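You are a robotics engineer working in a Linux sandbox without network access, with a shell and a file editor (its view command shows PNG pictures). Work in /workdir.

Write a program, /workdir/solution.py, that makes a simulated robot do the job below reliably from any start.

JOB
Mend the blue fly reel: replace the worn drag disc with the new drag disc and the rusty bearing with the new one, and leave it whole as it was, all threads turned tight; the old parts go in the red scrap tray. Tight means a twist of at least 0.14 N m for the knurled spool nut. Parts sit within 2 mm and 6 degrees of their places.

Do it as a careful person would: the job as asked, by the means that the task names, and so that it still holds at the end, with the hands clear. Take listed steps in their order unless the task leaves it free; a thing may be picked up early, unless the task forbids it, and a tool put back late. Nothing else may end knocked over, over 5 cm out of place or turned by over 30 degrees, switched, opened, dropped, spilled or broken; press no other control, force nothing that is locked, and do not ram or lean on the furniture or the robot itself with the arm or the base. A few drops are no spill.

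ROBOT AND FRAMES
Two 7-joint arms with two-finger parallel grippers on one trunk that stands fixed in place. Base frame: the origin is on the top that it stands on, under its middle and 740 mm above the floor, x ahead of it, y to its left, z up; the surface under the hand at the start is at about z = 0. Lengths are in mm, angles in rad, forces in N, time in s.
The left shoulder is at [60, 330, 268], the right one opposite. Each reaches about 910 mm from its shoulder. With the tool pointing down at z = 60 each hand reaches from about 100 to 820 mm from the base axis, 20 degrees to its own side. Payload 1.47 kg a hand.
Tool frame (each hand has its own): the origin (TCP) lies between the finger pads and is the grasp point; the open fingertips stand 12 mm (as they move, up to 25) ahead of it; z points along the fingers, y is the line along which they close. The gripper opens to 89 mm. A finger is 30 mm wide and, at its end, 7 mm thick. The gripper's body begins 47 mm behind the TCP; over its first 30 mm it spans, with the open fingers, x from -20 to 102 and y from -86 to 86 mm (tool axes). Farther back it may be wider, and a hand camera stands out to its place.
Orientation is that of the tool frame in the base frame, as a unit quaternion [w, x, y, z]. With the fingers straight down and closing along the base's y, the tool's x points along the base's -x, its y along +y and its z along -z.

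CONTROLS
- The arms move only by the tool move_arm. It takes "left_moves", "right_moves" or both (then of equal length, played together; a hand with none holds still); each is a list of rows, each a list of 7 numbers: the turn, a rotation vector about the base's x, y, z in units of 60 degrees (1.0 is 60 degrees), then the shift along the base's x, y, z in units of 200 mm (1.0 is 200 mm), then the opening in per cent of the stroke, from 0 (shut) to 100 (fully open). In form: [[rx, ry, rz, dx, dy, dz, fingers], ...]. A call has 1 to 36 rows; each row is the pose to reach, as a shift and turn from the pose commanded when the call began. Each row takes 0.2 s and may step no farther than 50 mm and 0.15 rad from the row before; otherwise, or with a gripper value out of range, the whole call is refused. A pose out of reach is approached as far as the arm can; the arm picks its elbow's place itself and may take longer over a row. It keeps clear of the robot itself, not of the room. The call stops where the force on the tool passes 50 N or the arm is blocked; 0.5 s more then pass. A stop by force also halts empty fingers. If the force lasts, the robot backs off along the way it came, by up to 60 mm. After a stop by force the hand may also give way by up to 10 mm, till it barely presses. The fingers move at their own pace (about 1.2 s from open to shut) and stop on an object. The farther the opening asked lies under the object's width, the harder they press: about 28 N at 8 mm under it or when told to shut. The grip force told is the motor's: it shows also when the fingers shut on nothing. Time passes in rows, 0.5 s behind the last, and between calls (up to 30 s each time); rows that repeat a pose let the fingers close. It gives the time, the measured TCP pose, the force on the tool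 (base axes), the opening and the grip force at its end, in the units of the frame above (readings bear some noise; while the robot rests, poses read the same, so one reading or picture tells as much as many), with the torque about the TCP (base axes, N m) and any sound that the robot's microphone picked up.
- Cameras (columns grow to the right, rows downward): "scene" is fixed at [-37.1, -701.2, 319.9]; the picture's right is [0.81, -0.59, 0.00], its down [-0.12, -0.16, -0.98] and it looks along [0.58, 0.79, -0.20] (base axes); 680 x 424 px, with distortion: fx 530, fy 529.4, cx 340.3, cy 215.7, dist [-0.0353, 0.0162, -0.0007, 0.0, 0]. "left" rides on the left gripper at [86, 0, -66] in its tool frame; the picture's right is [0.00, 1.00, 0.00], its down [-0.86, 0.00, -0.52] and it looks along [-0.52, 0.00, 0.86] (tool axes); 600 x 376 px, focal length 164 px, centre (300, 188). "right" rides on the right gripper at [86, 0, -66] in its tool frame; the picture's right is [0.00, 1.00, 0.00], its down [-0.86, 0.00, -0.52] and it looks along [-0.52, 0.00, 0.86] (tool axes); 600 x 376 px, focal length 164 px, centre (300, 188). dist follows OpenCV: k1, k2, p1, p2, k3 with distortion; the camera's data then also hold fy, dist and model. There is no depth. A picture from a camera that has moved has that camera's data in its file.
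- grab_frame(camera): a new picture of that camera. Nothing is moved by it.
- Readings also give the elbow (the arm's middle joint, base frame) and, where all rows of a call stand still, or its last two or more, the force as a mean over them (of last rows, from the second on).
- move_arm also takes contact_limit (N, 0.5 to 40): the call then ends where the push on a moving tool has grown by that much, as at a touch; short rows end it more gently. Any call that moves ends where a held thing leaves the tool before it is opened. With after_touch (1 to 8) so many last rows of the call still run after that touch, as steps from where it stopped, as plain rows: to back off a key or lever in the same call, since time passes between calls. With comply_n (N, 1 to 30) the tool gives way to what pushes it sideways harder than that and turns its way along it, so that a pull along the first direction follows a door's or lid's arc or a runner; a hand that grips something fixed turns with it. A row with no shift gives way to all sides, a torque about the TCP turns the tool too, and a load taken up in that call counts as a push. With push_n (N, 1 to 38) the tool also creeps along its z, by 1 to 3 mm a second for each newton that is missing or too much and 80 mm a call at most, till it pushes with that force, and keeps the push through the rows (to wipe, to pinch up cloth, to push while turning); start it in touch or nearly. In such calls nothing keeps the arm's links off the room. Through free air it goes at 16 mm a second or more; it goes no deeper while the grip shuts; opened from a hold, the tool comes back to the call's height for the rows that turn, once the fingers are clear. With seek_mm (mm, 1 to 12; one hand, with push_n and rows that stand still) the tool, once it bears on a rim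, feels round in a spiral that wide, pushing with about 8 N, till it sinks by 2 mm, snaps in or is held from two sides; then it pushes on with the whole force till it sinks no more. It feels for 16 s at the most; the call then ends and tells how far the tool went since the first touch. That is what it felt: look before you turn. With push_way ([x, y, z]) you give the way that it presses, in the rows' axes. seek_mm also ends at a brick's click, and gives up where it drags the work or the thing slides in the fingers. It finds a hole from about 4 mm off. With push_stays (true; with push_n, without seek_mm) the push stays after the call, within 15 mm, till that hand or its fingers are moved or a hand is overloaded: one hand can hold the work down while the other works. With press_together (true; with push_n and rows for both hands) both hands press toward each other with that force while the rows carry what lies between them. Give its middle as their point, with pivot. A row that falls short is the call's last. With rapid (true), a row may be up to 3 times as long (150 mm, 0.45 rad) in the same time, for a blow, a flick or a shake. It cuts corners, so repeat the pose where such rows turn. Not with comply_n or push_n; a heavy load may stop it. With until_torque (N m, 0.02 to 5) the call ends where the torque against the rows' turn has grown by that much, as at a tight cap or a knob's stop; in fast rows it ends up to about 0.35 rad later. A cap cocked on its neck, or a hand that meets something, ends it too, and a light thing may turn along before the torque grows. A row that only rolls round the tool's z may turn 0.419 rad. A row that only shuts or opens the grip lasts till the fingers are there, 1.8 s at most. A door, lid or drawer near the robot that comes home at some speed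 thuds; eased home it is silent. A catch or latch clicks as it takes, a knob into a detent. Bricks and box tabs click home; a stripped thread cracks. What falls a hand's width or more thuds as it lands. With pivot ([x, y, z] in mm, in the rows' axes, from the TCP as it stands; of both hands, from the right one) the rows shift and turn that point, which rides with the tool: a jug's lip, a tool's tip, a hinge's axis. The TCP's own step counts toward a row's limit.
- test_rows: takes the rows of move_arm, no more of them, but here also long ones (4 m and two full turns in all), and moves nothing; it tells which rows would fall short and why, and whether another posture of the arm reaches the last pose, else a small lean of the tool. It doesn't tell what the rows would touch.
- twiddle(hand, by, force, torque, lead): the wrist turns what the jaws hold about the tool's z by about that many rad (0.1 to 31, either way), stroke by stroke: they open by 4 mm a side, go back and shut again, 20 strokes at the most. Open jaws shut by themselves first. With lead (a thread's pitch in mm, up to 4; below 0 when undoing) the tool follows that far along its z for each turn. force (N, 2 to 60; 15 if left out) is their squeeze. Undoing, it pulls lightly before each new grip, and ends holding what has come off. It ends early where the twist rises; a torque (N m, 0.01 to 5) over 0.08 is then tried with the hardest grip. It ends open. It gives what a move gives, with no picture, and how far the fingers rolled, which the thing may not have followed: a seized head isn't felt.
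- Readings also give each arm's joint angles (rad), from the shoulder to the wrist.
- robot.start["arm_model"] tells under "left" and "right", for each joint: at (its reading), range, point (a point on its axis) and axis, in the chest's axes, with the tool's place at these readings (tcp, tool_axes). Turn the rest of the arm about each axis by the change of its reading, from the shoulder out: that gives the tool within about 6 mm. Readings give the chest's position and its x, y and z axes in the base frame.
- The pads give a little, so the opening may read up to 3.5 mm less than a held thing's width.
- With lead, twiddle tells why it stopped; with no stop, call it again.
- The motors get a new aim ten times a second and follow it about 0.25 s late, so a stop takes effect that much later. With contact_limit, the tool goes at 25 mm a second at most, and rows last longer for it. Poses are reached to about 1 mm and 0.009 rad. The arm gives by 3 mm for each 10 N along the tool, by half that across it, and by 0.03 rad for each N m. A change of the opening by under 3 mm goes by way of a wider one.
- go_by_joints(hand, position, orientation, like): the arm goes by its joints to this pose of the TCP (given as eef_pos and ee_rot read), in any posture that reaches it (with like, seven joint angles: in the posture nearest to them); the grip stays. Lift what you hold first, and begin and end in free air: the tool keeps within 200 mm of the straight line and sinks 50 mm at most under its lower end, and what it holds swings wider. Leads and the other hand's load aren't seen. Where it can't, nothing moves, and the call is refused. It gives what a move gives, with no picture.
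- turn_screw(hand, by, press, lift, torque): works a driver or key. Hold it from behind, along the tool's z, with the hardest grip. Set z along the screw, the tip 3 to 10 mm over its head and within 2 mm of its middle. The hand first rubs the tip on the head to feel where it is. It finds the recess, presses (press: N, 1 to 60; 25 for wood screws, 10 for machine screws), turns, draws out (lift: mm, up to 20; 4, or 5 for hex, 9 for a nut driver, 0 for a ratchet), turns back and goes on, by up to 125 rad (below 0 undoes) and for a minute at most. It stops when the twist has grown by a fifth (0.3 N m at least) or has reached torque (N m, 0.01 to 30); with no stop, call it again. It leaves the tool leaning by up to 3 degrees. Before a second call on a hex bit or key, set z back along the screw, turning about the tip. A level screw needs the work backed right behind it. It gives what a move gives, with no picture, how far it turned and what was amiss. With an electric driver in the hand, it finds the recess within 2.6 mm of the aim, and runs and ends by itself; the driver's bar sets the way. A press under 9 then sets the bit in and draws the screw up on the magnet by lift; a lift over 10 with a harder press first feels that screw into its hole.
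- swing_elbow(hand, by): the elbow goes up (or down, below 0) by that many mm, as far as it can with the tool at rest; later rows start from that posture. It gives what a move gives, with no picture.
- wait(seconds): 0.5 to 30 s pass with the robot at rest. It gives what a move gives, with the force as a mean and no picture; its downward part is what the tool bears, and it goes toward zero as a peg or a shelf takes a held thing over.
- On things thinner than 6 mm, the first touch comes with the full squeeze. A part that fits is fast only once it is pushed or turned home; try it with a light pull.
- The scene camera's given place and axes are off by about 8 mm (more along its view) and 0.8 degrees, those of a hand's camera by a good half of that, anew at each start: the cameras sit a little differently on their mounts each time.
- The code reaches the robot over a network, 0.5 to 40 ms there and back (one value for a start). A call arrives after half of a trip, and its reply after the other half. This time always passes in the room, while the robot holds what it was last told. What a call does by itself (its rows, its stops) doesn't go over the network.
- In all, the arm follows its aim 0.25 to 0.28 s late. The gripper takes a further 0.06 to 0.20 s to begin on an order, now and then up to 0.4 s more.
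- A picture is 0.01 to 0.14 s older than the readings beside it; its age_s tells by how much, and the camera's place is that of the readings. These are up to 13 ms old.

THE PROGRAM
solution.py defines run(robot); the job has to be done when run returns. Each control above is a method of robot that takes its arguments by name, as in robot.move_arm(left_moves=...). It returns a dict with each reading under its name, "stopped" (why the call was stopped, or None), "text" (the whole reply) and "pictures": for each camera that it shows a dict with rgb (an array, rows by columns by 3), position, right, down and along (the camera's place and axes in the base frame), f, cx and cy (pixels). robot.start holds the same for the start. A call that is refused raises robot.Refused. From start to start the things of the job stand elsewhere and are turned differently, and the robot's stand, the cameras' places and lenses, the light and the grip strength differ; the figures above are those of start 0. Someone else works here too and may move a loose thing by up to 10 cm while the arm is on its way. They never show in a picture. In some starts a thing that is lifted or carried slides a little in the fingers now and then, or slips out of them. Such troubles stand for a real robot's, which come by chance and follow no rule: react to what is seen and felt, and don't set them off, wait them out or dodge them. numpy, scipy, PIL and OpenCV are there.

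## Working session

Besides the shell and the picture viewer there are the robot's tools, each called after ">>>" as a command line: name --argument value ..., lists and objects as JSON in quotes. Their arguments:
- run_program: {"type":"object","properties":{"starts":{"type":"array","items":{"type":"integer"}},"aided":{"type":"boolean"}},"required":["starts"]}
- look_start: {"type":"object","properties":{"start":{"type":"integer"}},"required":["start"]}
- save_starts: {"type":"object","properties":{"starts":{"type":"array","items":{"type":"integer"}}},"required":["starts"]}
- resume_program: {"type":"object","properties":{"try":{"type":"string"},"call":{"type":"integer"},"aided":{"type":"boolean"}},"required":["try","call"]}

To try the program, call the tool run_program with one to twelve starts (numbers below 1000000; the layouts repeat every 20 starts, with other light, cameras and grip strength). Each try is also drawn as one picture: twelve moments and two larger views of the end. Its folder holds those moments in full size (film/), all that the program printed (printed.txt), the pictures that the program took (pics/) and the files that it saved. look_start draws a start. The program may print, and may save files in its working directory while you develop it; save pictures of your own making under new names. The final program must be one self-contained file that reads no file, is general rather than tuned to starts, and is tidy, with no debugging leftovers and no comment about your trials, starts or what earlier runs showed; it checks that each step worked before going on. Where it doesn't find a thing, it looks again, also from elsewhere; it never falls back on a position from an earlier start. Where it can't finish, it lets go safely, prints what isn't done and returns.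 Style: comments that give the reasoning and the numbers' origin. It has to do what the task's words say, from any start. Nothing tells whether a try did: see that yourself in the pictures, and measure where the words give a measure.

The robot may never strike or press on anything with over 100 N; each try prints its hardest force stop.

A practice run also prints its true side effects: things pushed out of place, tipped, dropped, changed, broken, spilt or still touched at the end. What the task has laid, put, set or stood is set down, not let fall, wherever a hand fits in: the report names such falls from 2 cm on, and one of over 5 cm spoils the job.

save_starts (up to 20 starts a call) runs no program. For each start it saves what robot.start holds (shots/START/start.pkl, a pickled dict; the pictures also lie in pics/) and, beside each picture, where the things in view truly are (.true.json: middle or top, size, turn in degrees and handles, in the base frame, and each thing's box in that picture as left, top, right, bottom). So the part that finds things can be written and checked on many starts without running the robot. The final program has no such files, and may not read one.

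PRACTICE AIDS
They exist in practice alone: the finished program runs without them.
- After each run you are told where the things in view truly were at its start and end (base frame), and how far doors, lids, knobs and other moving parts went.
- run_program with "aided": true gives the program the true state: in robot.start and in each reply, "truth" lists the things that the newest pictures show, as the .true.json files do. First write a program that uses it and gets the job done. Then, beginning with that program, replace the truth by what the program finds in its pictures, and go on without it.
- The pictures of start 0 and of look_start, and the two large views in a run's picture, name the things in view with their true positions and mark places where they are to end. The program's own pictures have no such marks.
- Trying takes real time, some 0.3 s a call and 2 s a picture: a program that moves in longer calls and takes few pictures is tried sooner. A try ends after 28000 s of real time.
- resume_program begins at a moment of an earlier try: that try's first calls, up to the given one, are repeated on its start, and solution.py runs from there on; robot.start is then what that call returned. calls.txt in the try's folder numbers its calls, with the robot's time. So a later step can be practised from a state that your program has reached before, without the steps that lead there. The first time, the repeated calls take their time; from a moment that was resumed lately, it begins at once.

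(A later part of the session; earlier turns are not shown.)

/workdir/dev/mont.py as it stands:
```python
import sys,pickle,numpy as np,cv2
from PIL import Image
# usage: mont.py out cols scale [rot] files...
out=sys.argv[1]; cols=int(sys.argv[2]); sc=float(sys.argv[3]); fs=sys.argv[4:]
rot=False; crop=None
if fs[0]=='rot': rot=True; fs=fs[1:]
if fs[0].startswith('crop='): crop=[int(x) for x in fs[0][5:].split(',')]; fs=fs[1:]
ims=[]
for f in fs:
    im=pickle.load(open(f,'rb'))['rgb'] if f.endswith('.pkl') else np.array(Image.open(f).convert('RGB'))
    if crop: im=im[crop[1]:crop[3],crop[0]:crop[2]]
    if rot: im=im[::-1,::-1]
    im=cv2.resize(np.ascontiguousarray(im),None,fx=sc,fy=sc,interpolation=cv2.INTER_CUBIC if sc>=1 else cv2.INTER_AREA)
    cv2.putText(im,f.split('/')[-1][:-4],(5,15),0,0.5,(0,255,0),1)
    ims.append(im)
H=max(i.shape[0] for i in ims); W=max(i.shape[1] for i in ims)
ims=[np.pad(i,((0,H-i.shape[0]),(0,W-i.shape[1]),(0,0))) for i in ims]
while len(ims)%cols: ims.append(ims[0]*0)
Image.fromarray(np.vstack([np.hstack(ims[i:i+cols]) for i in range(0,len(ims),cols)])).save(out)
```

```bash
cd /workdir; cat > dev/seg <<'E'
#!/bin/sh
# seg run from to
awk -v a=$2 -v b=$3 '{n=substr($1,2)+0} n>=a&&n<=b' runs/$1/log.txt | sed 's/; the commanded pose is now the measured one//; s/move_arm //; s/stopped in row/STOP/; s/the force on the tool changed by as much as was asked/contact/; s/tool went since the first touch/went/' | cut -c1-${4:-230}
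E
chmod +x dev/seg; dev/seg 010_start1 138 147; echo; dev/seg 010_start1 236 252; dev/seg 010_start1 285 286;  dev/seg 010_start1 413 416; echo; dev/seg 010_start1 420 432; echo; dev/seg 010_start15 220 229
```

```text
[138 386]   . l left_mo=1 [247.9, 0.8, 49.5] h-15 F [0.2, -0.4, 0.4] g 57.5 el [96.0, 272.0, 559.0] 
[139 386]   . l left_mo=1 [248.9, 0.4, 49.4] h-15 F [0.6, 0.1, -0.8] g 57.5 el [97.0, 270.0, 560.0] 
[140 388]   . l left_mo=1 [249.0, 0.2, 49.5] h-15 F [-0.3, -0.4, 0.7] g 49.6 el [97.0, 270.0, 560.0] 
[141 391]   . l left_mo=7 contact=20 [248.5, 1.8, 116.3] h-15 F [-0.8, 0.1, -0.3] g 49.6 el [62.0, 312.0, 564.0] 
[143 394]   . l left_mo=12 [296.4, 316.7, 172.8] h-15 F [0.6, 0.6, 0.0] g 49.6 el [-105.0, 431.0, 491.0] 
[143 394] !! scrap Setback('the left hand was held up on its way')
[143 394] RECOVER left worn drag disc
[143 394] LAY_ASIDE left
[145 398]   . l left_mo=18 [321.9, -166.1, 110.8] h-60 F [0.0, 0.3, 0.7] g 49.6 el [141.0, 181.0, 513.0] 
[146 402]   . l left_mo=17 contact=4 [323.3, -168.5, 28.7] h-60 F [0.6, 0.8, -0.2] g 49.6 el [154.0, 147.0, 483.0] 
[147 403]   . l left_mo=8 contact=3 [324.2, -169.3, 24.5] h-60 F [0.0, 0.1, 1.0] g 49.6 el [156.0, 146.0, 482.0] STOP 5 (left hand): contact; the commanded pose now lies on the row's line, as far along as the tool got

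[236 555]   . l left_mo=1 [217.8, -254.9, 26.3] h-15 F [0.0, -0.3, -0.4] g 35.5 el [221.0, 136.0, 429.0] 
[237 556]   . l left_mo=1 [217.9, -254.9, 27.4] h-15 F [0.0, -0.5, 0.2] g 21.8 el [220.0, 136.0, 428.0] 
[238 561]   . l left_mo=10 contact=20 [216.5, -253.3, 118.4] h-15 F [-0.1, 0.4, -0.4] g 21.8 el [207.0, 161.0, 463.0] 
[240 563]   . l left_mo=8 [249.7, 0.8, 118.9] h-15 F [0.7, 0.0, -0.4] g 21.8 el [7.0, 283.0, 557.0] 
[242 564] PIC v022 present HELD true offset [-0.6, 0.0] dz -0.3 tilt 0 yaw -37.0
[243 565]   . l left_mo=4 contact=4 [248.7, -0.4, 104.9] h-15 F [-0.6, -0.5, 0.4] g 21.8 el [20.0, 280.0, 561.0] 
[244 566]   . l left_mo=1 [247.8, 0.0, 104.7] h-15 F [-0.2, 0.2, 0.6] g 21.8 el [23.0, 275.0, 557.0] 
[245 567]   . l left_mo=1 [249.4, 0.8, 104.6] h-15 F [-0.1, -0.3, -1.0] g 21.8 el [23.0, 279.0, 560.0] 
[246 567]   . l left_mo=1 [248.0, 0.0, 103.5] h-15 F [0.0, -0.1, 1.0] g 21.8 el [23.0, 279.0, 560.0] 
[247 568]   . l left_mo=1 [248.0, 0.1, 103.6] h-15 F [-0.2, 0.5, -0.3] g 21.8 el [23.0, 279.0, 560.0] 
[248 569]   . l left_mo=1 [248.3, 0.9, 104.3] h-15 F [0.7, -0.3, 0.7] g 21.8 el [21.0, 280.0, 558.0] 
[249 570]   . l left_mo=1 [248.2, 0.7, 104.3] h-15 F [-0.7, -0.3, 0.1] g 21.8 el [21.0, 280.0, 558.0] 
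[250 585]   . l left_mo=2 push_n=8 seek_mm=4 [250.4, -0.4, 62.0] h-16 F [-3.4, 9.0, 21.4] g 21.3 el [118.0, 297.0, 558.0]  the left went: [1.6, -0.3, -10.4]
[250 585] !! fit Setback('the new bearing bears -11 mm from its seat')
[250 585] RECOVER left new bearing
[251 588]   . l left_mo=6 contact=20 [248.4, -0.0, 112.6] h-16 F [0.7, 0.8, -0.1] g 21.3 el [11.0, 278.0, 555.0] 
[251 588] LAY_ASIDE left
[252 589]   . l left_mo=1 contact=20 [248.4, 0.1, 115.1] h-16 F [-0.2, -0.5, 0.3] g 21.3 el [10.0, 277.0, 559.0] 
[285 646]   . l left_mo=2 push_n=8 seek_mm=4 [251.1, -0.8, 62.3] h-15 F [-5.2, 9.6, 25.4] g 21.2 el [120.0, 298.0, 557.0]  the left went: [1.9, -0.3, -8.8]
[285 646] !! fit Setback('the new bearing bears -9 mm from its seat')
[285 646] RECOVER left new bearing
[286 649]   . l left_mo=6 contact=20 [250.4, 0.8, 110.2] h-15 F [-0.7, -0.5, -0.1] g 21.2 el [4.0, 272.0, 556.0] 
[413 846]   . l left_mo=2 push_n=8 seek_mm=4 [246.2, 0.7, 70.6] h-15 F [0.2, -0.5, 2.1] g 21.2 el [71.0, 278.0, 562.0] STOP 2 (left hand): it sank and bears again, or is held from two sides the left went: [-2.3, 0.4, -29.5]
[414 847]   . l left_mo=1 [246.1, 0.8, 70.5] h-15 F [0.1, -0.8, 0.7] g 29.0 el [71.0, 278.0, 562.0] 
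[415 849]   . l left_mo=5 contact=20 [246.2, 0.5, 115.6] h-15 F [0.1, -0.4, -0.5] g 29.0 el [0.0, 278.0, 555.0] 
[415 849] CHECK_SEATED left new bearing
[416 850]   . l left_mo=1 [246.2, 0.6, 115.5] h-15 F [-1.0, 0.6, -0.4] g 88.7 el [0.0, 278.0, 555.0] 

[420 857]   . l left_mo=20 [448.6, 195.6, 499.5] h-8 F [0.6, -0.1, 0.5] g 88.7 el [90.0, 310.0, 563.0] 
[421 858]   . l left_mo=4 [475.7, 293.3, 498.5] h-5 F [0.2, -0.2, 1.0] g 88.7 el [99.0, 324.0, 565.0] 
[422 859]   . r right_m=1 [479.4, -293.7, 500.4] h5 F [-0.1, 0.2, 0.0] g 38.4 el [108.0, -325.0, 563.0] 
[423 859]   test right hand would fall short: row 28 (row 28: the arm would meet the other arm; short by 6.0 mm and 0.0 rad; another posture of the arm reaches the last pose)
[425 864]   . r right_m=20 [125.8, 58.9, 370.8] h60 F [0.0, 0.0, 0.4] g 38.4 el [-0.0, -342.0, 559.0] 
[426 866]   . r right_m=8 [143.1, 163.0, 121.5] h60 F [0.4, 0.3, 0.6] g 38.4 el [130.0, -219.0, 535.0]  right hand out of reach, approached as far as the arm can: row 8 (row 8: the arm would meet the other arm; short by 7.0 mm and
[426 866] !! pick Setback('the right hand was held up on its way')
[426 866] !! present Setback('the right hand was held up on its way')
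[426 866] !! fit Setback('the right hand was held up on its way')
[426 866] RECOVER right spool
[426 866] SEARCH right spool [142.0, 165.0]
[427 866]   test right hand would fall short: row 12, 13, 14, 15, 16, 17, 18, 19, 20, 21 (row 12: the arm would meet the other arm; short by 0.0 mm and 0.052 rad; another posture of the arm reaches the last pose)
[429 871]   . r right_m=20 [168.3, 74.8, 230.0] h165 F [0.1, 0.1, -0.3] g 38.4 el [40.0, -319.0, 565.0] 
[430 872]   . r right_m=3 [189.7, 150.6, 230.3] h165 F [0.5, -0.1, 0.8] g 38.4 el [96.0, -258.0, 554.0] 
[432 873] PIC v034 search 
[432 873]    sees spool nut [244.0, 149.0, 0.0] e[-0.8, -0.2] | (unseen spool [141.0, 166.0, 24.0] t0) | rusty bearing [354.0, 329.0, 4.0] e[1.5, -2.7] | worn drag disc [349.0, 281.0, 4.0] e[1.0, -2.4] | tray [348.0, 298.0] e[0.1,

[220 539]   . r right_m=20 [455.4, -246.6, 496.8] h133 F [0.1, 0.2, -0.4] g 36.2 el [85.0, -328.0, 564.0] 
[221 543]   . r right_m=18 [445.6, -233.1, 113.3] h-180 F [-0.1, -0.1, 0.2] g 36.2 el [95.0, -322.0, 564.0] 
[223 544] PIC v020 hover 
[223 544]    sees new bearing [450.0, -232.0, 0.0] e[0.3, 0.3]
[224 546]   . r right_m=1 [448.8, -231.6, 112.4] h-180 F [-0.4, -0.3, 0.0] g 36.2 el [98.0, -320.0, 564.0] 
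[225 549]   . r right_m=15 contact=6 [450.4, -231.7, 41.4] h-180 F [-0.1, 0.4, -0.2] g 36.2 el [149.0, -304.0, 548.0] 
[226 550]   . r right_m=3 contact=6 [449.6, -232.5, 27.7] h-180 F [-0.6, 0.3, 0.4] g 36.2 el [158.0, -299.0, 549.0] 
[227 551]   . r right_m=1 [450.0, -231.4, 26.5] h-180 F [0.4, -0.4, 0.6] g 36.2 el [160.0, -298.0, 544.0] 
[228 553]   . r right_m=1 [450.0, -231.4, 26.4] h-180 F [0.1, -1.1, -0.3] g 12.4 el [160.0, -298.0, 544.0] 
[229 554]   . r right_m=1 [449.9, -231.4, 26.4] h-180 F [0.8, 0.1, -0.1] g 30.1 el [160.0, -298.0, 544.0] 
[229 554] !! pick Setback('the fingers did not close on the new bearing')
[229 554] !! present Setback('the fingers did not close on the new bearing')
[229 554] !! fit Setback('the fingers did not close on the new bearing')
[229 554] RECOVER right new bearing
```

```bash
cd /workdir; dev/seg 010_start15 230 246 170; cat >> dev/common.py <<'E'
def load(f):
    P=pickle.load(open(f,'rb')); P['rgb']=cv2.imdecode(P['png'],1); return P
E
sed -i "s/im=pickle.load(open(f,'rb'))\['rgb'\] if/im=(lambda P:P['rgb'] if 'rgb' in P else cv2.imdecode(P['png'],1))(pickle.load(open(f,'rb'))) if/" dev/mont.py; grep -h 'seek_mm' runs/010_start{3,9,15}/log.txt | sed 's/; the commanded pose is now the measured one//; s/move_arm //; s/stopped in row.*hand)/STOP/; s/tool went since the first touch/went/; s/el \[[^]]*\]//' | cut -c1-230; grep -h 'twiddle' runs/010_start{3,9}/log.txt | sed 's/el \[[^]]*\]//'| cut -c1-220
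```

```text
[230 558]   . r right_m=9 contact=20 [450.0, -230.6, 115.0] h-180 F [-0.9, -0.1, 0.1] g 30.1 el [98.0, -324.0, 563.0] 
[230 558] SEARCH right new bearing [450.0, -232.0]
[232 562]   . r right_m=20 [437.3, -279.2, 230.3] h75 F [-0.4, -0.5, 0.2] g 30.1 el [24.0, -332.0, 564.0] 
[233 563]   . r right_m=1 [437.2, -279.1, 230.3] h75 F [-0.6, 0.7, -0.3] g 30.1 el [24.0, -332.0, 564.0] 
[235 564] PIC v021 search 
[235 564]    sees new bearing [477.0, -319.0, 0.0] e[0.6, 0.4]
[235 564] FIT right new bearing
[235 564] PRESENT right new bearing
[235 564] PICK right new bearing
[236 567]   . r right_m=1 [437.1, -279.2, 229.4] h75 F [0.2, 0.1, 0.8] g 35.9 el [24.0, -332.0, 564.0] 
[238 572]   . r right_m=20 [477.5, -316.1, 113.2] h-180 F [0.1, 0.2, -0.3] g 35.9 el [129.0, -525.0, 483.0] 
[240 574] PIC v022 hover 
[240 574]    sees new bearing [476.0, -319.0, 0.0] e[-0.2, -0.1]
[241 575]   . r right_m=1 [477.2, -317.8, 112.6] h180 F [-0.6, -0.3, 0.3] g 35.9 el [132.0, -524.0, 482.0] 
[242 579]   . r right_m=15 contact=6 [476.0, -318.5, 41.5] h180 F [0.5, -0.1, 0.5] g 35.9 el [162.0, -530.0, 465.0] 
[243 580]   . r right_m=3 contact=6 [474.2, -321.0, 27.2] h180 F [-0.2, -0.1, -0.8] g 35.9 el [168.0, -530.0, 465.0] 
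[244 581]   . r right_m=1 [475.5, -319.1, 26.2] h180 F [-0.5, 0.0, -0.5] g 35.9 el [170.0, -528.0, 458.0] 
[245 582]   . r right_m=1 [475.5, -319.1, 26.2] h180 F [-0.2, 0.2, 0.4] g 21.9 el [170.0, -528.0, 458.0] 
[246 586]   . r right_m=10 contact=20 [476.0, -319.6, 116.5] h180 F [-0.1, -0.3, -0.5] g 21.9 el [126.0, -526.0, 485.0] 
[200 525]   . l left_mo=2 push_n=8 seek_mm=4 [147.5, -0.2, 48.2] h-8 F [1.0, 1.2, 0.9] g 50.2  STOP: it sank and bears again, or is held from two sides the left went: [-0.9, 0.0, -1.2]
[227 573]   . r right_m=2 push_n=8 seek_mm=4 [147.9, -1.0, 64.4] h45 F [-1.2, 0.8, 0.4] g 18.8  STOP: it sank and bears again, or is held from two sides the right went: [0.2, -1.2, -0.1]
[636 820]   . l left_mo=2 push_n=8 seek_mm=4 [147.1, -0.4, 74.7] h-119 F [1.3, 0.2, 0.7] g 21.5  STOP: it sank and bears again, or is held from two sides the left went: [-0.5, 0.4, -0.2]
[685 880]   . r right_m=2 push_n=8 seek_mm=4 [148.2, -1.0, 82.9] h76 F [0.9, -0.4, 1.9] g 23.8  STOP: it sank and bears again, or is held from two sides the right went: [-0.2, -0.8, -12.7]
[716 920]   . r right_m=2 push_n=6 seek_mm=2 [148.2, -0.3, 101.8] h135 F [1.4, 0.3, 1.2] g 27.5  STOP: it sank and bears again, or is held from two sides the right went: [0.3, -0.3, -0.3]
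[172 453]   . r right_m=2 push_n=8 seek_mm=4 [498.8, 48.9, 48.5] h-46 F [6.4, -5.6, 8.2] g 50.0   the right went: [-1.2, 0.7, -0.9]
[199 499]   . r right_m=2 push_n=8 seek_mm=4 [499.8, 46.8, 63.4] h76 F [0.0, 0.9, 0.5] g 18.2  STOP: it sank and bears again, or is held from two sides the right went: [-0.1, -1.1, -0.4]
[244 573]   . r right_m=2 push_n=8 seek_mm=4 [499.7, 47.1, 71.1] h-90 F [0.8, 1.2, 0.6] g 21.4  STOP: it sank and bears again, or is held from two sides the right went: [-0.6, -0.8, -0.4]
[268 612]   . r right_m=2 push_n=8 seek_mm=4 [498.6, 47.1, 84.0] h1 F [-0.4, 0.3, -0.5] g 25.0  STOP: it sank and bears again, or is held from two sides the right went: [-0.9, -0.9, -0.1]
[291 663]   . r right_m=2 push_n=6 seek_mm=2 [499.1, 48.8, 101.0] h119 F [1.0, -0.6, 3.4] g 27.9   the right went: [-0.3, -0.1, -1.0]
[174 463]   . r right_m=2 push_n=8 seek_mm=4 [297.4, -98.1, 48.7] h-86 F [0.7, -0.8, 0.9] g 49.6  STOP: it sank and bears again, or is held from two sides the right went: [-1.1, 0.5, -0.6]
[209 519]   . l left_mo=2 push_n=8 seek_mm=4 [297.3, -99.2, 63.3] h-89 F [0.4, -0.2, 0.4] g 18.6  STOP: it sank and bears again, or is held from two sides the left went: [-1.3, 0.3, -0.4]
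[258 604]   . r right_m=2 push_n=8 seek_mm=4 [298.0, -100.8, 71.0] h-179 F [-0.6, 0.4, 0.1] g 21.9  STOP: it sank and bears again, or is held from two sides the right went: [-0.1, -1.0, -0.1]
[291 652]   . r right_m=2 push_n=8 seek_mm=4 [297.5, -100.4, 82.4] h90 F [0.5, -1.0, 1.6] g 24.9  STOP: it sank and bears again, or is held from two sides the right went: [-1.1, -0.2, -0.2]
[316 687]   . r right_m=2 push_n=6 seek_mm=2 [297.7, -99.5, 101.5] h120 F [-0.1, -0.6, 0.7] g 27.7  STOP: it sank and bears again, or is held from two sides the right went: [0.1, -0.4, -0.1]
[61 173]   . twiddle r by=-31 force=25 lead=-1.25 torque=0.5 [148.7, 0.5, 97.7] h-125 F [0.6, 0.3, -0.7] g 41.6   fingers rolled: -17.453 strokes: 6
[62 247]   . twiddle r by=-31 force=25 lead=-1.25 torque=0.5 [148.2, -0.4, 101.0] h-125 F [0.1, 0.1, 0.0] g 41.6   fingers rolled: -15.708 strokes: 6
[63 306]   . twiddle r by=-31 force=25 lead=-1.25 torque=0.5 [148.9, 0.3, 108.3] h-135 F [0.2, -0.2, -0.1] g 26.9  it has come off its thread and is still held fingers rolled: -12.392 strokes: 5
[718 983]   . twiddle r by=31 force=20 lead=1.25 torque=0.23 [147.4, 1.7, 98.7] h-70 F [-1.0, -0.2, 0.3] g 42.3   fingers rolled: 16.406 strokes: 6
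[719 1044]   . twiddle r by=31 force=20 lead=1.25 torque=0.23 [147.8, 0.3, 94.9] h-71 F [-0.3, -1.0, -0.5] g 41.1   fingers rolled: 15.708 strokes: 6
[720 1070]   . twiddle r by=31 force=20 lead=1.25 torque=0.23 [148.3, 0.2, 94.5] h-10 F [-0.4, -0.5, -0.1] g 41.7  the twist at the wrist rose to the torque asked for fingers rolled: 2.827 strokes: 3
[49 149]   . twiddle r by=-31 force=25 lead=-1.25 torque=0.5 [500.0, 48.1, 98.7] h-135 F [0.1, 0.5, 0.0] g 41.3   fingers rolled: -17.802 strokes: 6
[50 224]   . twiddle r by=-31 force=25 lead=-1.25 torque=0.5 [499.7, 47.3, 101.9] h-135 F [-0.1, 0.3, -0.4] g 41.3   fingers rolled: -15.708 strokes: 6
[51 256]   . twiddle r by=-31 force=25 lead=-1.25 torque=0.5 [499.5, 47.5, 108.8] h-135 F [-0.2, 0.0, 0.1] g 27.3  it has come off its thread and is still held fingers rolled: -6.283 strokes: 3
[293 729]   . twiddle r by=31 force=20 lead=1.25 torque=0.23 [499.6, 47.8, 98.5] h-146 F [0.5, -0.1, 0.5] g 42.1   fingers rolled: 17.453 strokes: 7
[294 790]   . twiddle r by=31 force=20 lead=1.25 torque=0.23 [500.3, 48.8, 95.4] h-147 F [0.0, 0.0, 0.4] g 41.6   fingers rolled: 15.708 strokes: 6
[295 814]   . twiddle r by=31 force=20 lead=1.25 torque=0.23 [499.9, 48.0, 94.5] h-35 F [0.2, -0.1, 0.4] g 41.6  the twist at the wrist rose to the torque asked for fingers rolled: 1.902 strokes: 3
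```

```bash
cd /workdir && ls && ls src dev runs && wc -l src/*.py && cat src/10_head.py src/20_arm.py
```

```text
__pycache__
dev
pics
runs
shots
solution.py
src
start0
dev:
ba.py
build.sh
common.py
e1.py
e2.py
e3.py
e4.py
e5.py
e6.py
hook.py
lg
lib0.py
mont.py
ov.py
rep.py
resume.sh
seg
t_close.py
t_prof.py
t_start.py
t_table.py
v0.py

runs:
002_start0
003_start0
004_start0
005_start0
006_start0
007_start3
008_start0
009_start1
010_start1
010_start15
010_start3
010_start9

src:
10_head.py
20_arm.py
30_view.py
40_find.py
50_table.py
60_crew.py
70_job.py
  161 src/10_head.py
  190 src/20_arm.py
   86 src/30_view.py
  171 src/40_find.py
   86 src/50_table.py
  207 src/60_crew.py
  295 src/70_job.py
 1196 total
"""Mend the blue fly reel: swap its drag disc and its bearing.

The leaflet stacks the parts on the spindle in this order: drag disc (on a square seat), clutch
plate, bearing, spool, nut.  The program takes them off from the top, lays the good ones on free
table and the old ones in the tray, and builds the stack up again with the new ones.

Everything is found with the hand cameras, whose mounts are first calibrated on the reel.  A loose
thing is looked at again right before it is gripped, and each step is checked by the fingers'
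opening, by the height at which the part bears, and in a picture.

Lengths are in mm, angles in rad, forces in N, all in the base frame unless said otherwise.
"""
from dataclasses import dataclass
from typing import NamedTuple

import cv2
import numpy as np
from scipy import ndimage
from scipy.optimize import least_squares
from scipy.spatial.transform import Rotation

# The reel on its board, measured in pictures and by touch.  The reel's own frame has its origin on
# the spindle and its x towards the block that holds the reel's foot.
BOARD_FRONT, BOARD_BACK, BOARD_HALF_WIDTH, BOARD_TOP = -62.0, 95.0, 85.0, 10.0
FRAME_RADIUS, FRAME_FLOOR = 46.0, 25.0
SPINDLE_TOP = 74.0
REEL_TOP = 78.0
SPOOL_FACE = 56.0
SPOOL_RING = 27.0             # radius of the blue line on the spool's face
HANDLE_ORBIT = 38.0           # from the spool's axis to its handle and its brass counterweight
THREAD_PITCH = 1.25
NUT_TORQUE = 0.23             # N m: the 0.14 asked for, plus four times the noise of the reading

TRAY_HALF = (70.0, 50.0)
TRAY_FLOOR, TRAY_RIM = 4.0, 22.0
LEAFLET_TOP = 265.0           # the tallest thing on the table

SHOULDER = (60.0, 330.0, 268.0)     # the left one
STROKE = 89.0                 # the gripper's full opening
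ARM_SPAN = 635.0              # shoulder to wrist: 649 by the arm model, less a margin
WRIST_IN_TOOL = (76.0, 247.0)  # the wrist lies so far beside the tool's axis and behind the TCP
OVER_LEAFLET = 330.0          # a TCP height at which even the held spool clears the leaflet
OVER_REEL = 90.0              # the height of whatever hangs lowest while the hand travels
CAMERA_OUT = 86.0             # from the tool's axis to the hand camera
MOUNT_SPREAD = np.array([4.0] * 3 + [0.008] * 3)     # how far that camera may sit off, as told

# Joint angles of two postures: the usual one, and one that gets close to the arm's own base.
UPRIGHT = (0.0, -0.3, 0.0, 2.4, 0.0, 1.0, 0.0)
FOLDED = (1.45, -0.9, -0.85, 3.0, 2.4, -1.0, -1.8)

# Colours as ranges of lightness, warmth and greenness beside the grey table (see View).  They are
# wide enough for both the lamp's glare and the hand's shadow.
GREY = ((-1.2, 0.35), (-0.2, 0.3), (-0.09, 0.09))
WOOD = ((-0.4, 1.0), (0.22, 0.9), (0.0, 0.2))
CORK = ((-0.8, 1.2), (0.3, 1.1), (-0.04, 0.17))
BLUE = ((-2.5, 1.5), (-3.0, -0.35), (-0.2, 0.25))
SEAL = ((-0.6, 1.5), (-1.0, -0.1), (-0.3, 0.05))
RED = ((-1.5, 1.0), (0.6, 3.0), (-1.0, -0.22))
BRASS = ((-2.0, 1.5), (0.3, 3.0), (0.17, 1.0))
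ORANGE = ((-1.8, 1.0), (0.35, 2.5), (-0.25, 0.1))
RUST = ((-3.0, -0.15), (0.3, 1.6), (-0.26, 0.05))
WORN = ((-3.0, -0.35), (0.0, 0.8), (-0.12, 0.1))


class GiveUp(Exception):
    """The job cannot go on."""


class Setback(Exception):
    """A step did not work out; it can be tried again after a new look."""


def unit(angle):
    return np.stack([np.cos(angle), np.sin(angle)], -1)


def angle_of(vector):
    return float(np.arctan2(vector[1], vector[0]))


def wrap(angle, period=2 * np.pi):
    return (angle + period / 2) % period - period / 2


def turned(points, angle):
    c, s = np.cos(angle), np.sin(angle)
    return np.asarray(points, float) @ np.array([[c, s], [-s, c]])


def at_height(xy, z):
    xy = np.asarray(xy, float)
    return np.concatenate([xy, np.broadcast_to(z, xy.shape[:-1])[..., None]], -1)


def length(vectors):
    return np.linalg.norm(vectors, axis=-1)


class Place(NamedTuple):
    """Where a thing lies on the table and how it is turned."""
    xy: np.ndarray
    yaw: float

    def to_base(self, points):
        return self.xy + turned(points, self.yaw)

    def box_distance(self, xy, half, middle=(0.0, 0.0)):
        """Distance of points from a rectangle that is given in this frame; negative inside."""
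        beyond = np.abs(turned(xy - self.xy, -self.yaw) - middle) - half
        return length(np.maximum(beyond, 0)) + np.minimum(beyond.max(-1), 0)


def board_distance(reel, xy):
    return reel.box_distance(xy, ((BOARD_BACK - BOARD_FRONT) / 2, BOARD_HALF_WIDTH),
                             ((BOARD_BACK + BOARD_FRONT) / 2, 0.0))


@dataclass(eq=False)
class Part:
    """A round part of the reel.  Its heights count from its own underside."""
    name: str
    outline: tuple            # radius and height of its outer edges, up to the edge of its face
    height: float
    width: float              # diameter at which it is gripped
    grip_height: float        # height of the fingertips when it is gripped
    seat: float               # z of its underside in the whole reel
    colour: tuple
    band: tuple               # the radii between which its face has that colour
    cover: float = 0.7        # the share of that band which it covers at the least
    rings: tuple = ()         # radii of further edges on its face
    period: float = 0.0       # the turn after which it sits the same again; 0 if any turn will do
    on_spindle: bool = True
    xy: np.ndarray = None     # where it was last known to be
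    level: float = 0.0        # z of its underside there
    yaw: float = 0.0          # how far it is turned from the way it sits in the reel

    def __post_init__(self):
        self.radius, self.face = np.max(self.outline, 0)

    @property
    def foot(self):
        return at_height(self.xy, self.level)


def reel_parts():
    """The five parts in the order in which they come off, and then the two new ones."""
    bearing = dict(outline=((11, 0), (10.8, 6.6)), height=7.0, width=22.0, grip_height=1.3, seat=45.3)
    disc = dict(outline=((25, 0), (24.3, 8.5)), height=9.0, width=50.0, grip_height=1.6, seat=25.0, band=(13, 23))
    return [
        Part("spool nut", ((14, 0), (13.8, 7.5), (11.6, 11.6)), height=12.0, width=28.0, grip_height=3.0, seat=66.0,
             colour=BLUE, band=(0, 11)),
        Part("spool", ((43, 0), (49.5, 28)), height=48.0, width=25.0, grip_height=30.0, seat=28.0,
             colour=ORANGE, band=(36, 40), cover=0.3, rings=(26.0, 28.0), period=2 * np.pi),
        Part("rusty bearing", **bearing, colour=RUST, band=(5, 10)),
        Part("clutch plate", ((23.5, 0), (23.5, 2.6)), height=11.0, width=18.7, grip_height=4.8, seat=34.0,
             colour=BRASS, band=(11, 21), period=2 * np.pi),
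        Part("worn drag disc", **disc, colour=WORN),
        Part("new drag disc", **disc, colour=CORK, rings=(11.0,), period=np.pi / 2, on_spindle=False),
        Part("new bearing", **bearing, colour=SEAL, band=(6, 8.5), cover=0.4, rings=(5.9, 8.4), on_spindle=False)]


# ------------------------------------------------------------------------------------------ arms

def tip_length(gap):
    """How far the fingertips stand ahead of the TCP: they swing on 55 mm links, 12 mm when open."""
    return np.sqrt(55.0 ** 2 - (gap / 2 - 8.9) ** 2) - 29.75


class Pose(NamedTuple):
    """A tool pose with the fingers down.  The camera stands out towards heading, and a lean tips
    the fingers that way too, about the line along which they close."""
    xy: np.ndarray
    z: float
    heading: float
    lean: float = 0.0

    @property
    def position(self):
        return at_height(self.xy, self.z)

    @property
    def rotation(self):
        return Rotation.from_euler("ZXY", [self.heading, np.pi, self.lean])

    def at(self, z):
        return self._replace(z=z)


class Hand:
    """One arm.  Rows count from the commanded pose, which the readings only give to about 1 mm,
    so the hand keeps its own estimate of it: the aim."""

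    def __init__(self, robot, side, readings):
        self.robot, self.side, self.readings = robot, side, readings
        self.sign = 1 if side == "left" else -1
        self.shoulder = np.array([SHOULDER[0], SHOULDER[1] * self.sign])
        self.opening = STROKE
        self.mount = np.zeros(6)      # the camera's error: shift and turn in its own axes
        self.folded = False           # in a posture that only go_by_joints gets it out of
        self.aim_position, self.aim_rotation = self.position, self.rotation

    def read(self, name):
        return self.readings[f"{self.side}_{name}"]

    @property
    def position(self):
        return np.array(self.read("eef_pos"), float)

    @property
    def rotation(self):
        return Rotation.from_quat(np.roll(self.read("ee_rot"), -1))

    @property
    def gap(self):
        return self.read("finger_gap")

    @property
    def pose(self):
        """The measured pose, its heading counted from the arm's own direction as the wrist is."""
        xy, x_axis = self.position[:2], self.rotation.apply([1, 0, 0])
        near = self.azimuth(xy) + self.sign * self.read("joint angles")[6] / 2
        return Pose(xy, self.position[2], near + wrap(angle_of(x_axis) - near), np.arcsin(x_axis[2]))

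    def azimuth(self, xy):
        return angle_of(xy - self.shoulder)

    def distance(self, xy):
        return length(xy - self.shoulder)

    def ceiling(self, xy, lean=0.0):
        """The greatest TCP height over xy that the arm spans, or -inf if it spans none."""
        out, up = turned([-WRIST_IN_TOOL[0], WRIST_IN_TOOL[1]], lean)
        spare = ARM_SPAN ** 2 - (self.distance(xy) + out) ** 2
        return SHOULDER[2] - up + np.sqrt(spare) if spare > 0 else -np.inf

    def lean_for(self, xy, z):
        """The least outward lean with which the hand gets to a place, or None."""
        return next((a for a in np.radians([0, 6, 10, 14, 18, 22, 26]) if self.ceiling(xy, a) >= z), None)

    def strain(self, xy):
        """How ill a place suits this arm.  Far out it is stretched; close in, the elbow swings
        out backwards, where a wall may be."""
        reach = self.distance(xy)
        return max(0.0, reach - 600.0) + 10 * max(0.0, reach - 670.0) + 2 * max(0.0, 330.0 - reach)

    def call(self, control, **arguments):
        """Runs a control that leaves the commanded pose wherever the tool ended."""
        reply = getattr(self.robot, control)(**arguments)
        self.readings.update(reply)
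        self.aim_position, self.aim_rotation = self.position, self.rotation
        return reply

    def rows(self, poses):
        rows, before = [], np.zeros(3)
        for pose in poses:
            turn = (pose.rotation * self.aim_rotation.inv()).as_rotvec()
            if length(turn - before) > np.pi:       # go on past half a turn, not back round
                turn -= 2 * np.pi * turn / length(turn)
            before = turn
            shift = pose.position - self.aim_position
            opening = np.clip(100 * self.opening / STROKE, 0, 100)
            rows.append([float(v) for v in (*turn / (np.pi / 3), *shift / 200, opening)])
        return {f"{self.side}_moves": rows}

    def play(self, poses, **options):
        """Moves through the poses.  Tells whether the hand got to the last one unhindered."""
        for first in range(0, len(poses), 20):
            piece = poses[first:first + 20]
            reply = self.call("move_arm", **self.rows(piece), **options)
            miss = self.position - piece[-1].position
            twist = (self.rotation * piece[-1].rotation.inv()).as_rotvec()
            if reply["stopped"] or length(miss) > 6 or length(twist) > 0.05:
                return False
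            # The arm's error has a mean of zero, so a miss that stays is an error of the aim.
            self.aim_position = piece[-1].position + 0.3 * miss
            self.aim_rotation = Rotation.from_rotvec(0.3 * twist) * piece[-1].rotation
        return True

    def nudge(self, shift=(0.0, 0.0, 0.0)):
        """One row that only shifts the tool, or only moves the fingers."""
        row = [0, 0, 0, *(float(v) / 200 for v in shift), float(np.clip(100 * self.opening / STROKE, 0, 100))]
        self.readings.update(self.robot.move_arm(**{f"{self.side}_moves": [row]}))
        self.aim_position = self.aim_position + shift

    def set_gap(self, opening):
        self.opening = opening
        self.nudge()

    def press(self, force, turn=0.0, rows=2, **options):
        """Pushes along the fingers with a force while turning about the vertical."""
        opening = float(100 * self.opening / STROKE)
        moves = [[0, 0, float(turn * k / rows / (np.pi / 3)), 0, 0, 0, opening] for k in range(1, rows + 1)]
        return self.call("move_arm", **{f"{self.side}_moves": moves}, push_n=force, **options)

    def path(self, start, *goals, step=36.0):
        """Poses from start through the goals, on arcs about the shoulder: these keep clear of
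        the arm's own base and keep the wrist within its range."""
        def polar(pose):
            return np.array([self.distance(pose.xy), self.azimuth(pose.xy), *pose[1:]])
        poses = []
        for a, b in zip(map(polar, (start, *goals)), map(polar, goals)):
            change = b - a
            way = length([change[0], change[1] * max(a[0], b[0]), change[2]])
            count = int(max(way / step, length(change[3:]) / 0.12)) + 1     # a row may turn 0.15
            for k in range(1, count + 1):
                reach, azimuth, *rest = a + change * k / count
                poses.append(Pose(self.shoulder + reach * unit(azimuth), *rest))
        return poses

    def go(self, goal, step=36.0, **options):
        now = self.pose
        goal = goal._replace(heading=now.heading + wrap(goal.heading - now.heading))
        return self.play(self.path(now, goal, step=step), **options)

    def settle(self, goal, tolerance=0.5):
        """Brings the measured TCP onto the goal.  The arm keeps its error over steps of less than
        half a mm, so the last of it is taken out with such steps."""
        for _ in range(10):
            miss = goal.position - self.position
            if length(miss * [1, 1, 0.6]) < tolerance:
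                return
            self.nudge(miss * (0.7 if length(miss) > 0.9 else min(1.0, 0.45 / length(miss))))

    def test(self, poses):
        """What the robot has against a path; empty if nothing."""
        sample = [poses[i] for i in np.unique(np.linspace(len(poses) - 1, 0, 30).astype(int))]
        text = self.robot.test_rows(**self.rows(sample))["text"]
        return "" if "every row is in reach" in text else text

    def go_by_joints(self, goal, like):
        """Changes the arm's posture.  like holds the joints for an arm that points along x."""
        like = [like[0] - self.sign * self.azimuth(goal.xy), *like[1:]]
        try:
            reply = self.call("go_by_joints", hand=self.side, position=goal.position.tolist(),
                              orientation=np.roll(goal.rotation.as_quat(), 1).tolist(),
                              like=np.clip(like, -3.05, 3.05).tolist())
        except self.robot.Refused:
            return False
        return not reply["stopped"]

    def rest_pose(self):
        """High enough for the other arm to work underneath, and inside the shoulders' width."""
        azimuth = -0.09 * self.sign
        return Pose(self.shoulder + 420.0 * unit(azimuth), 500.0, azimuth)

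    def look(self):
        """A picture may be older than the pose beside it, so the arm comes to rest first."""
        self.readings.update(self.robot.wait(seconds=0.5))
        return View(self.robot.grab_frame(camera=self.side)["pictures"][self.side], self)
```

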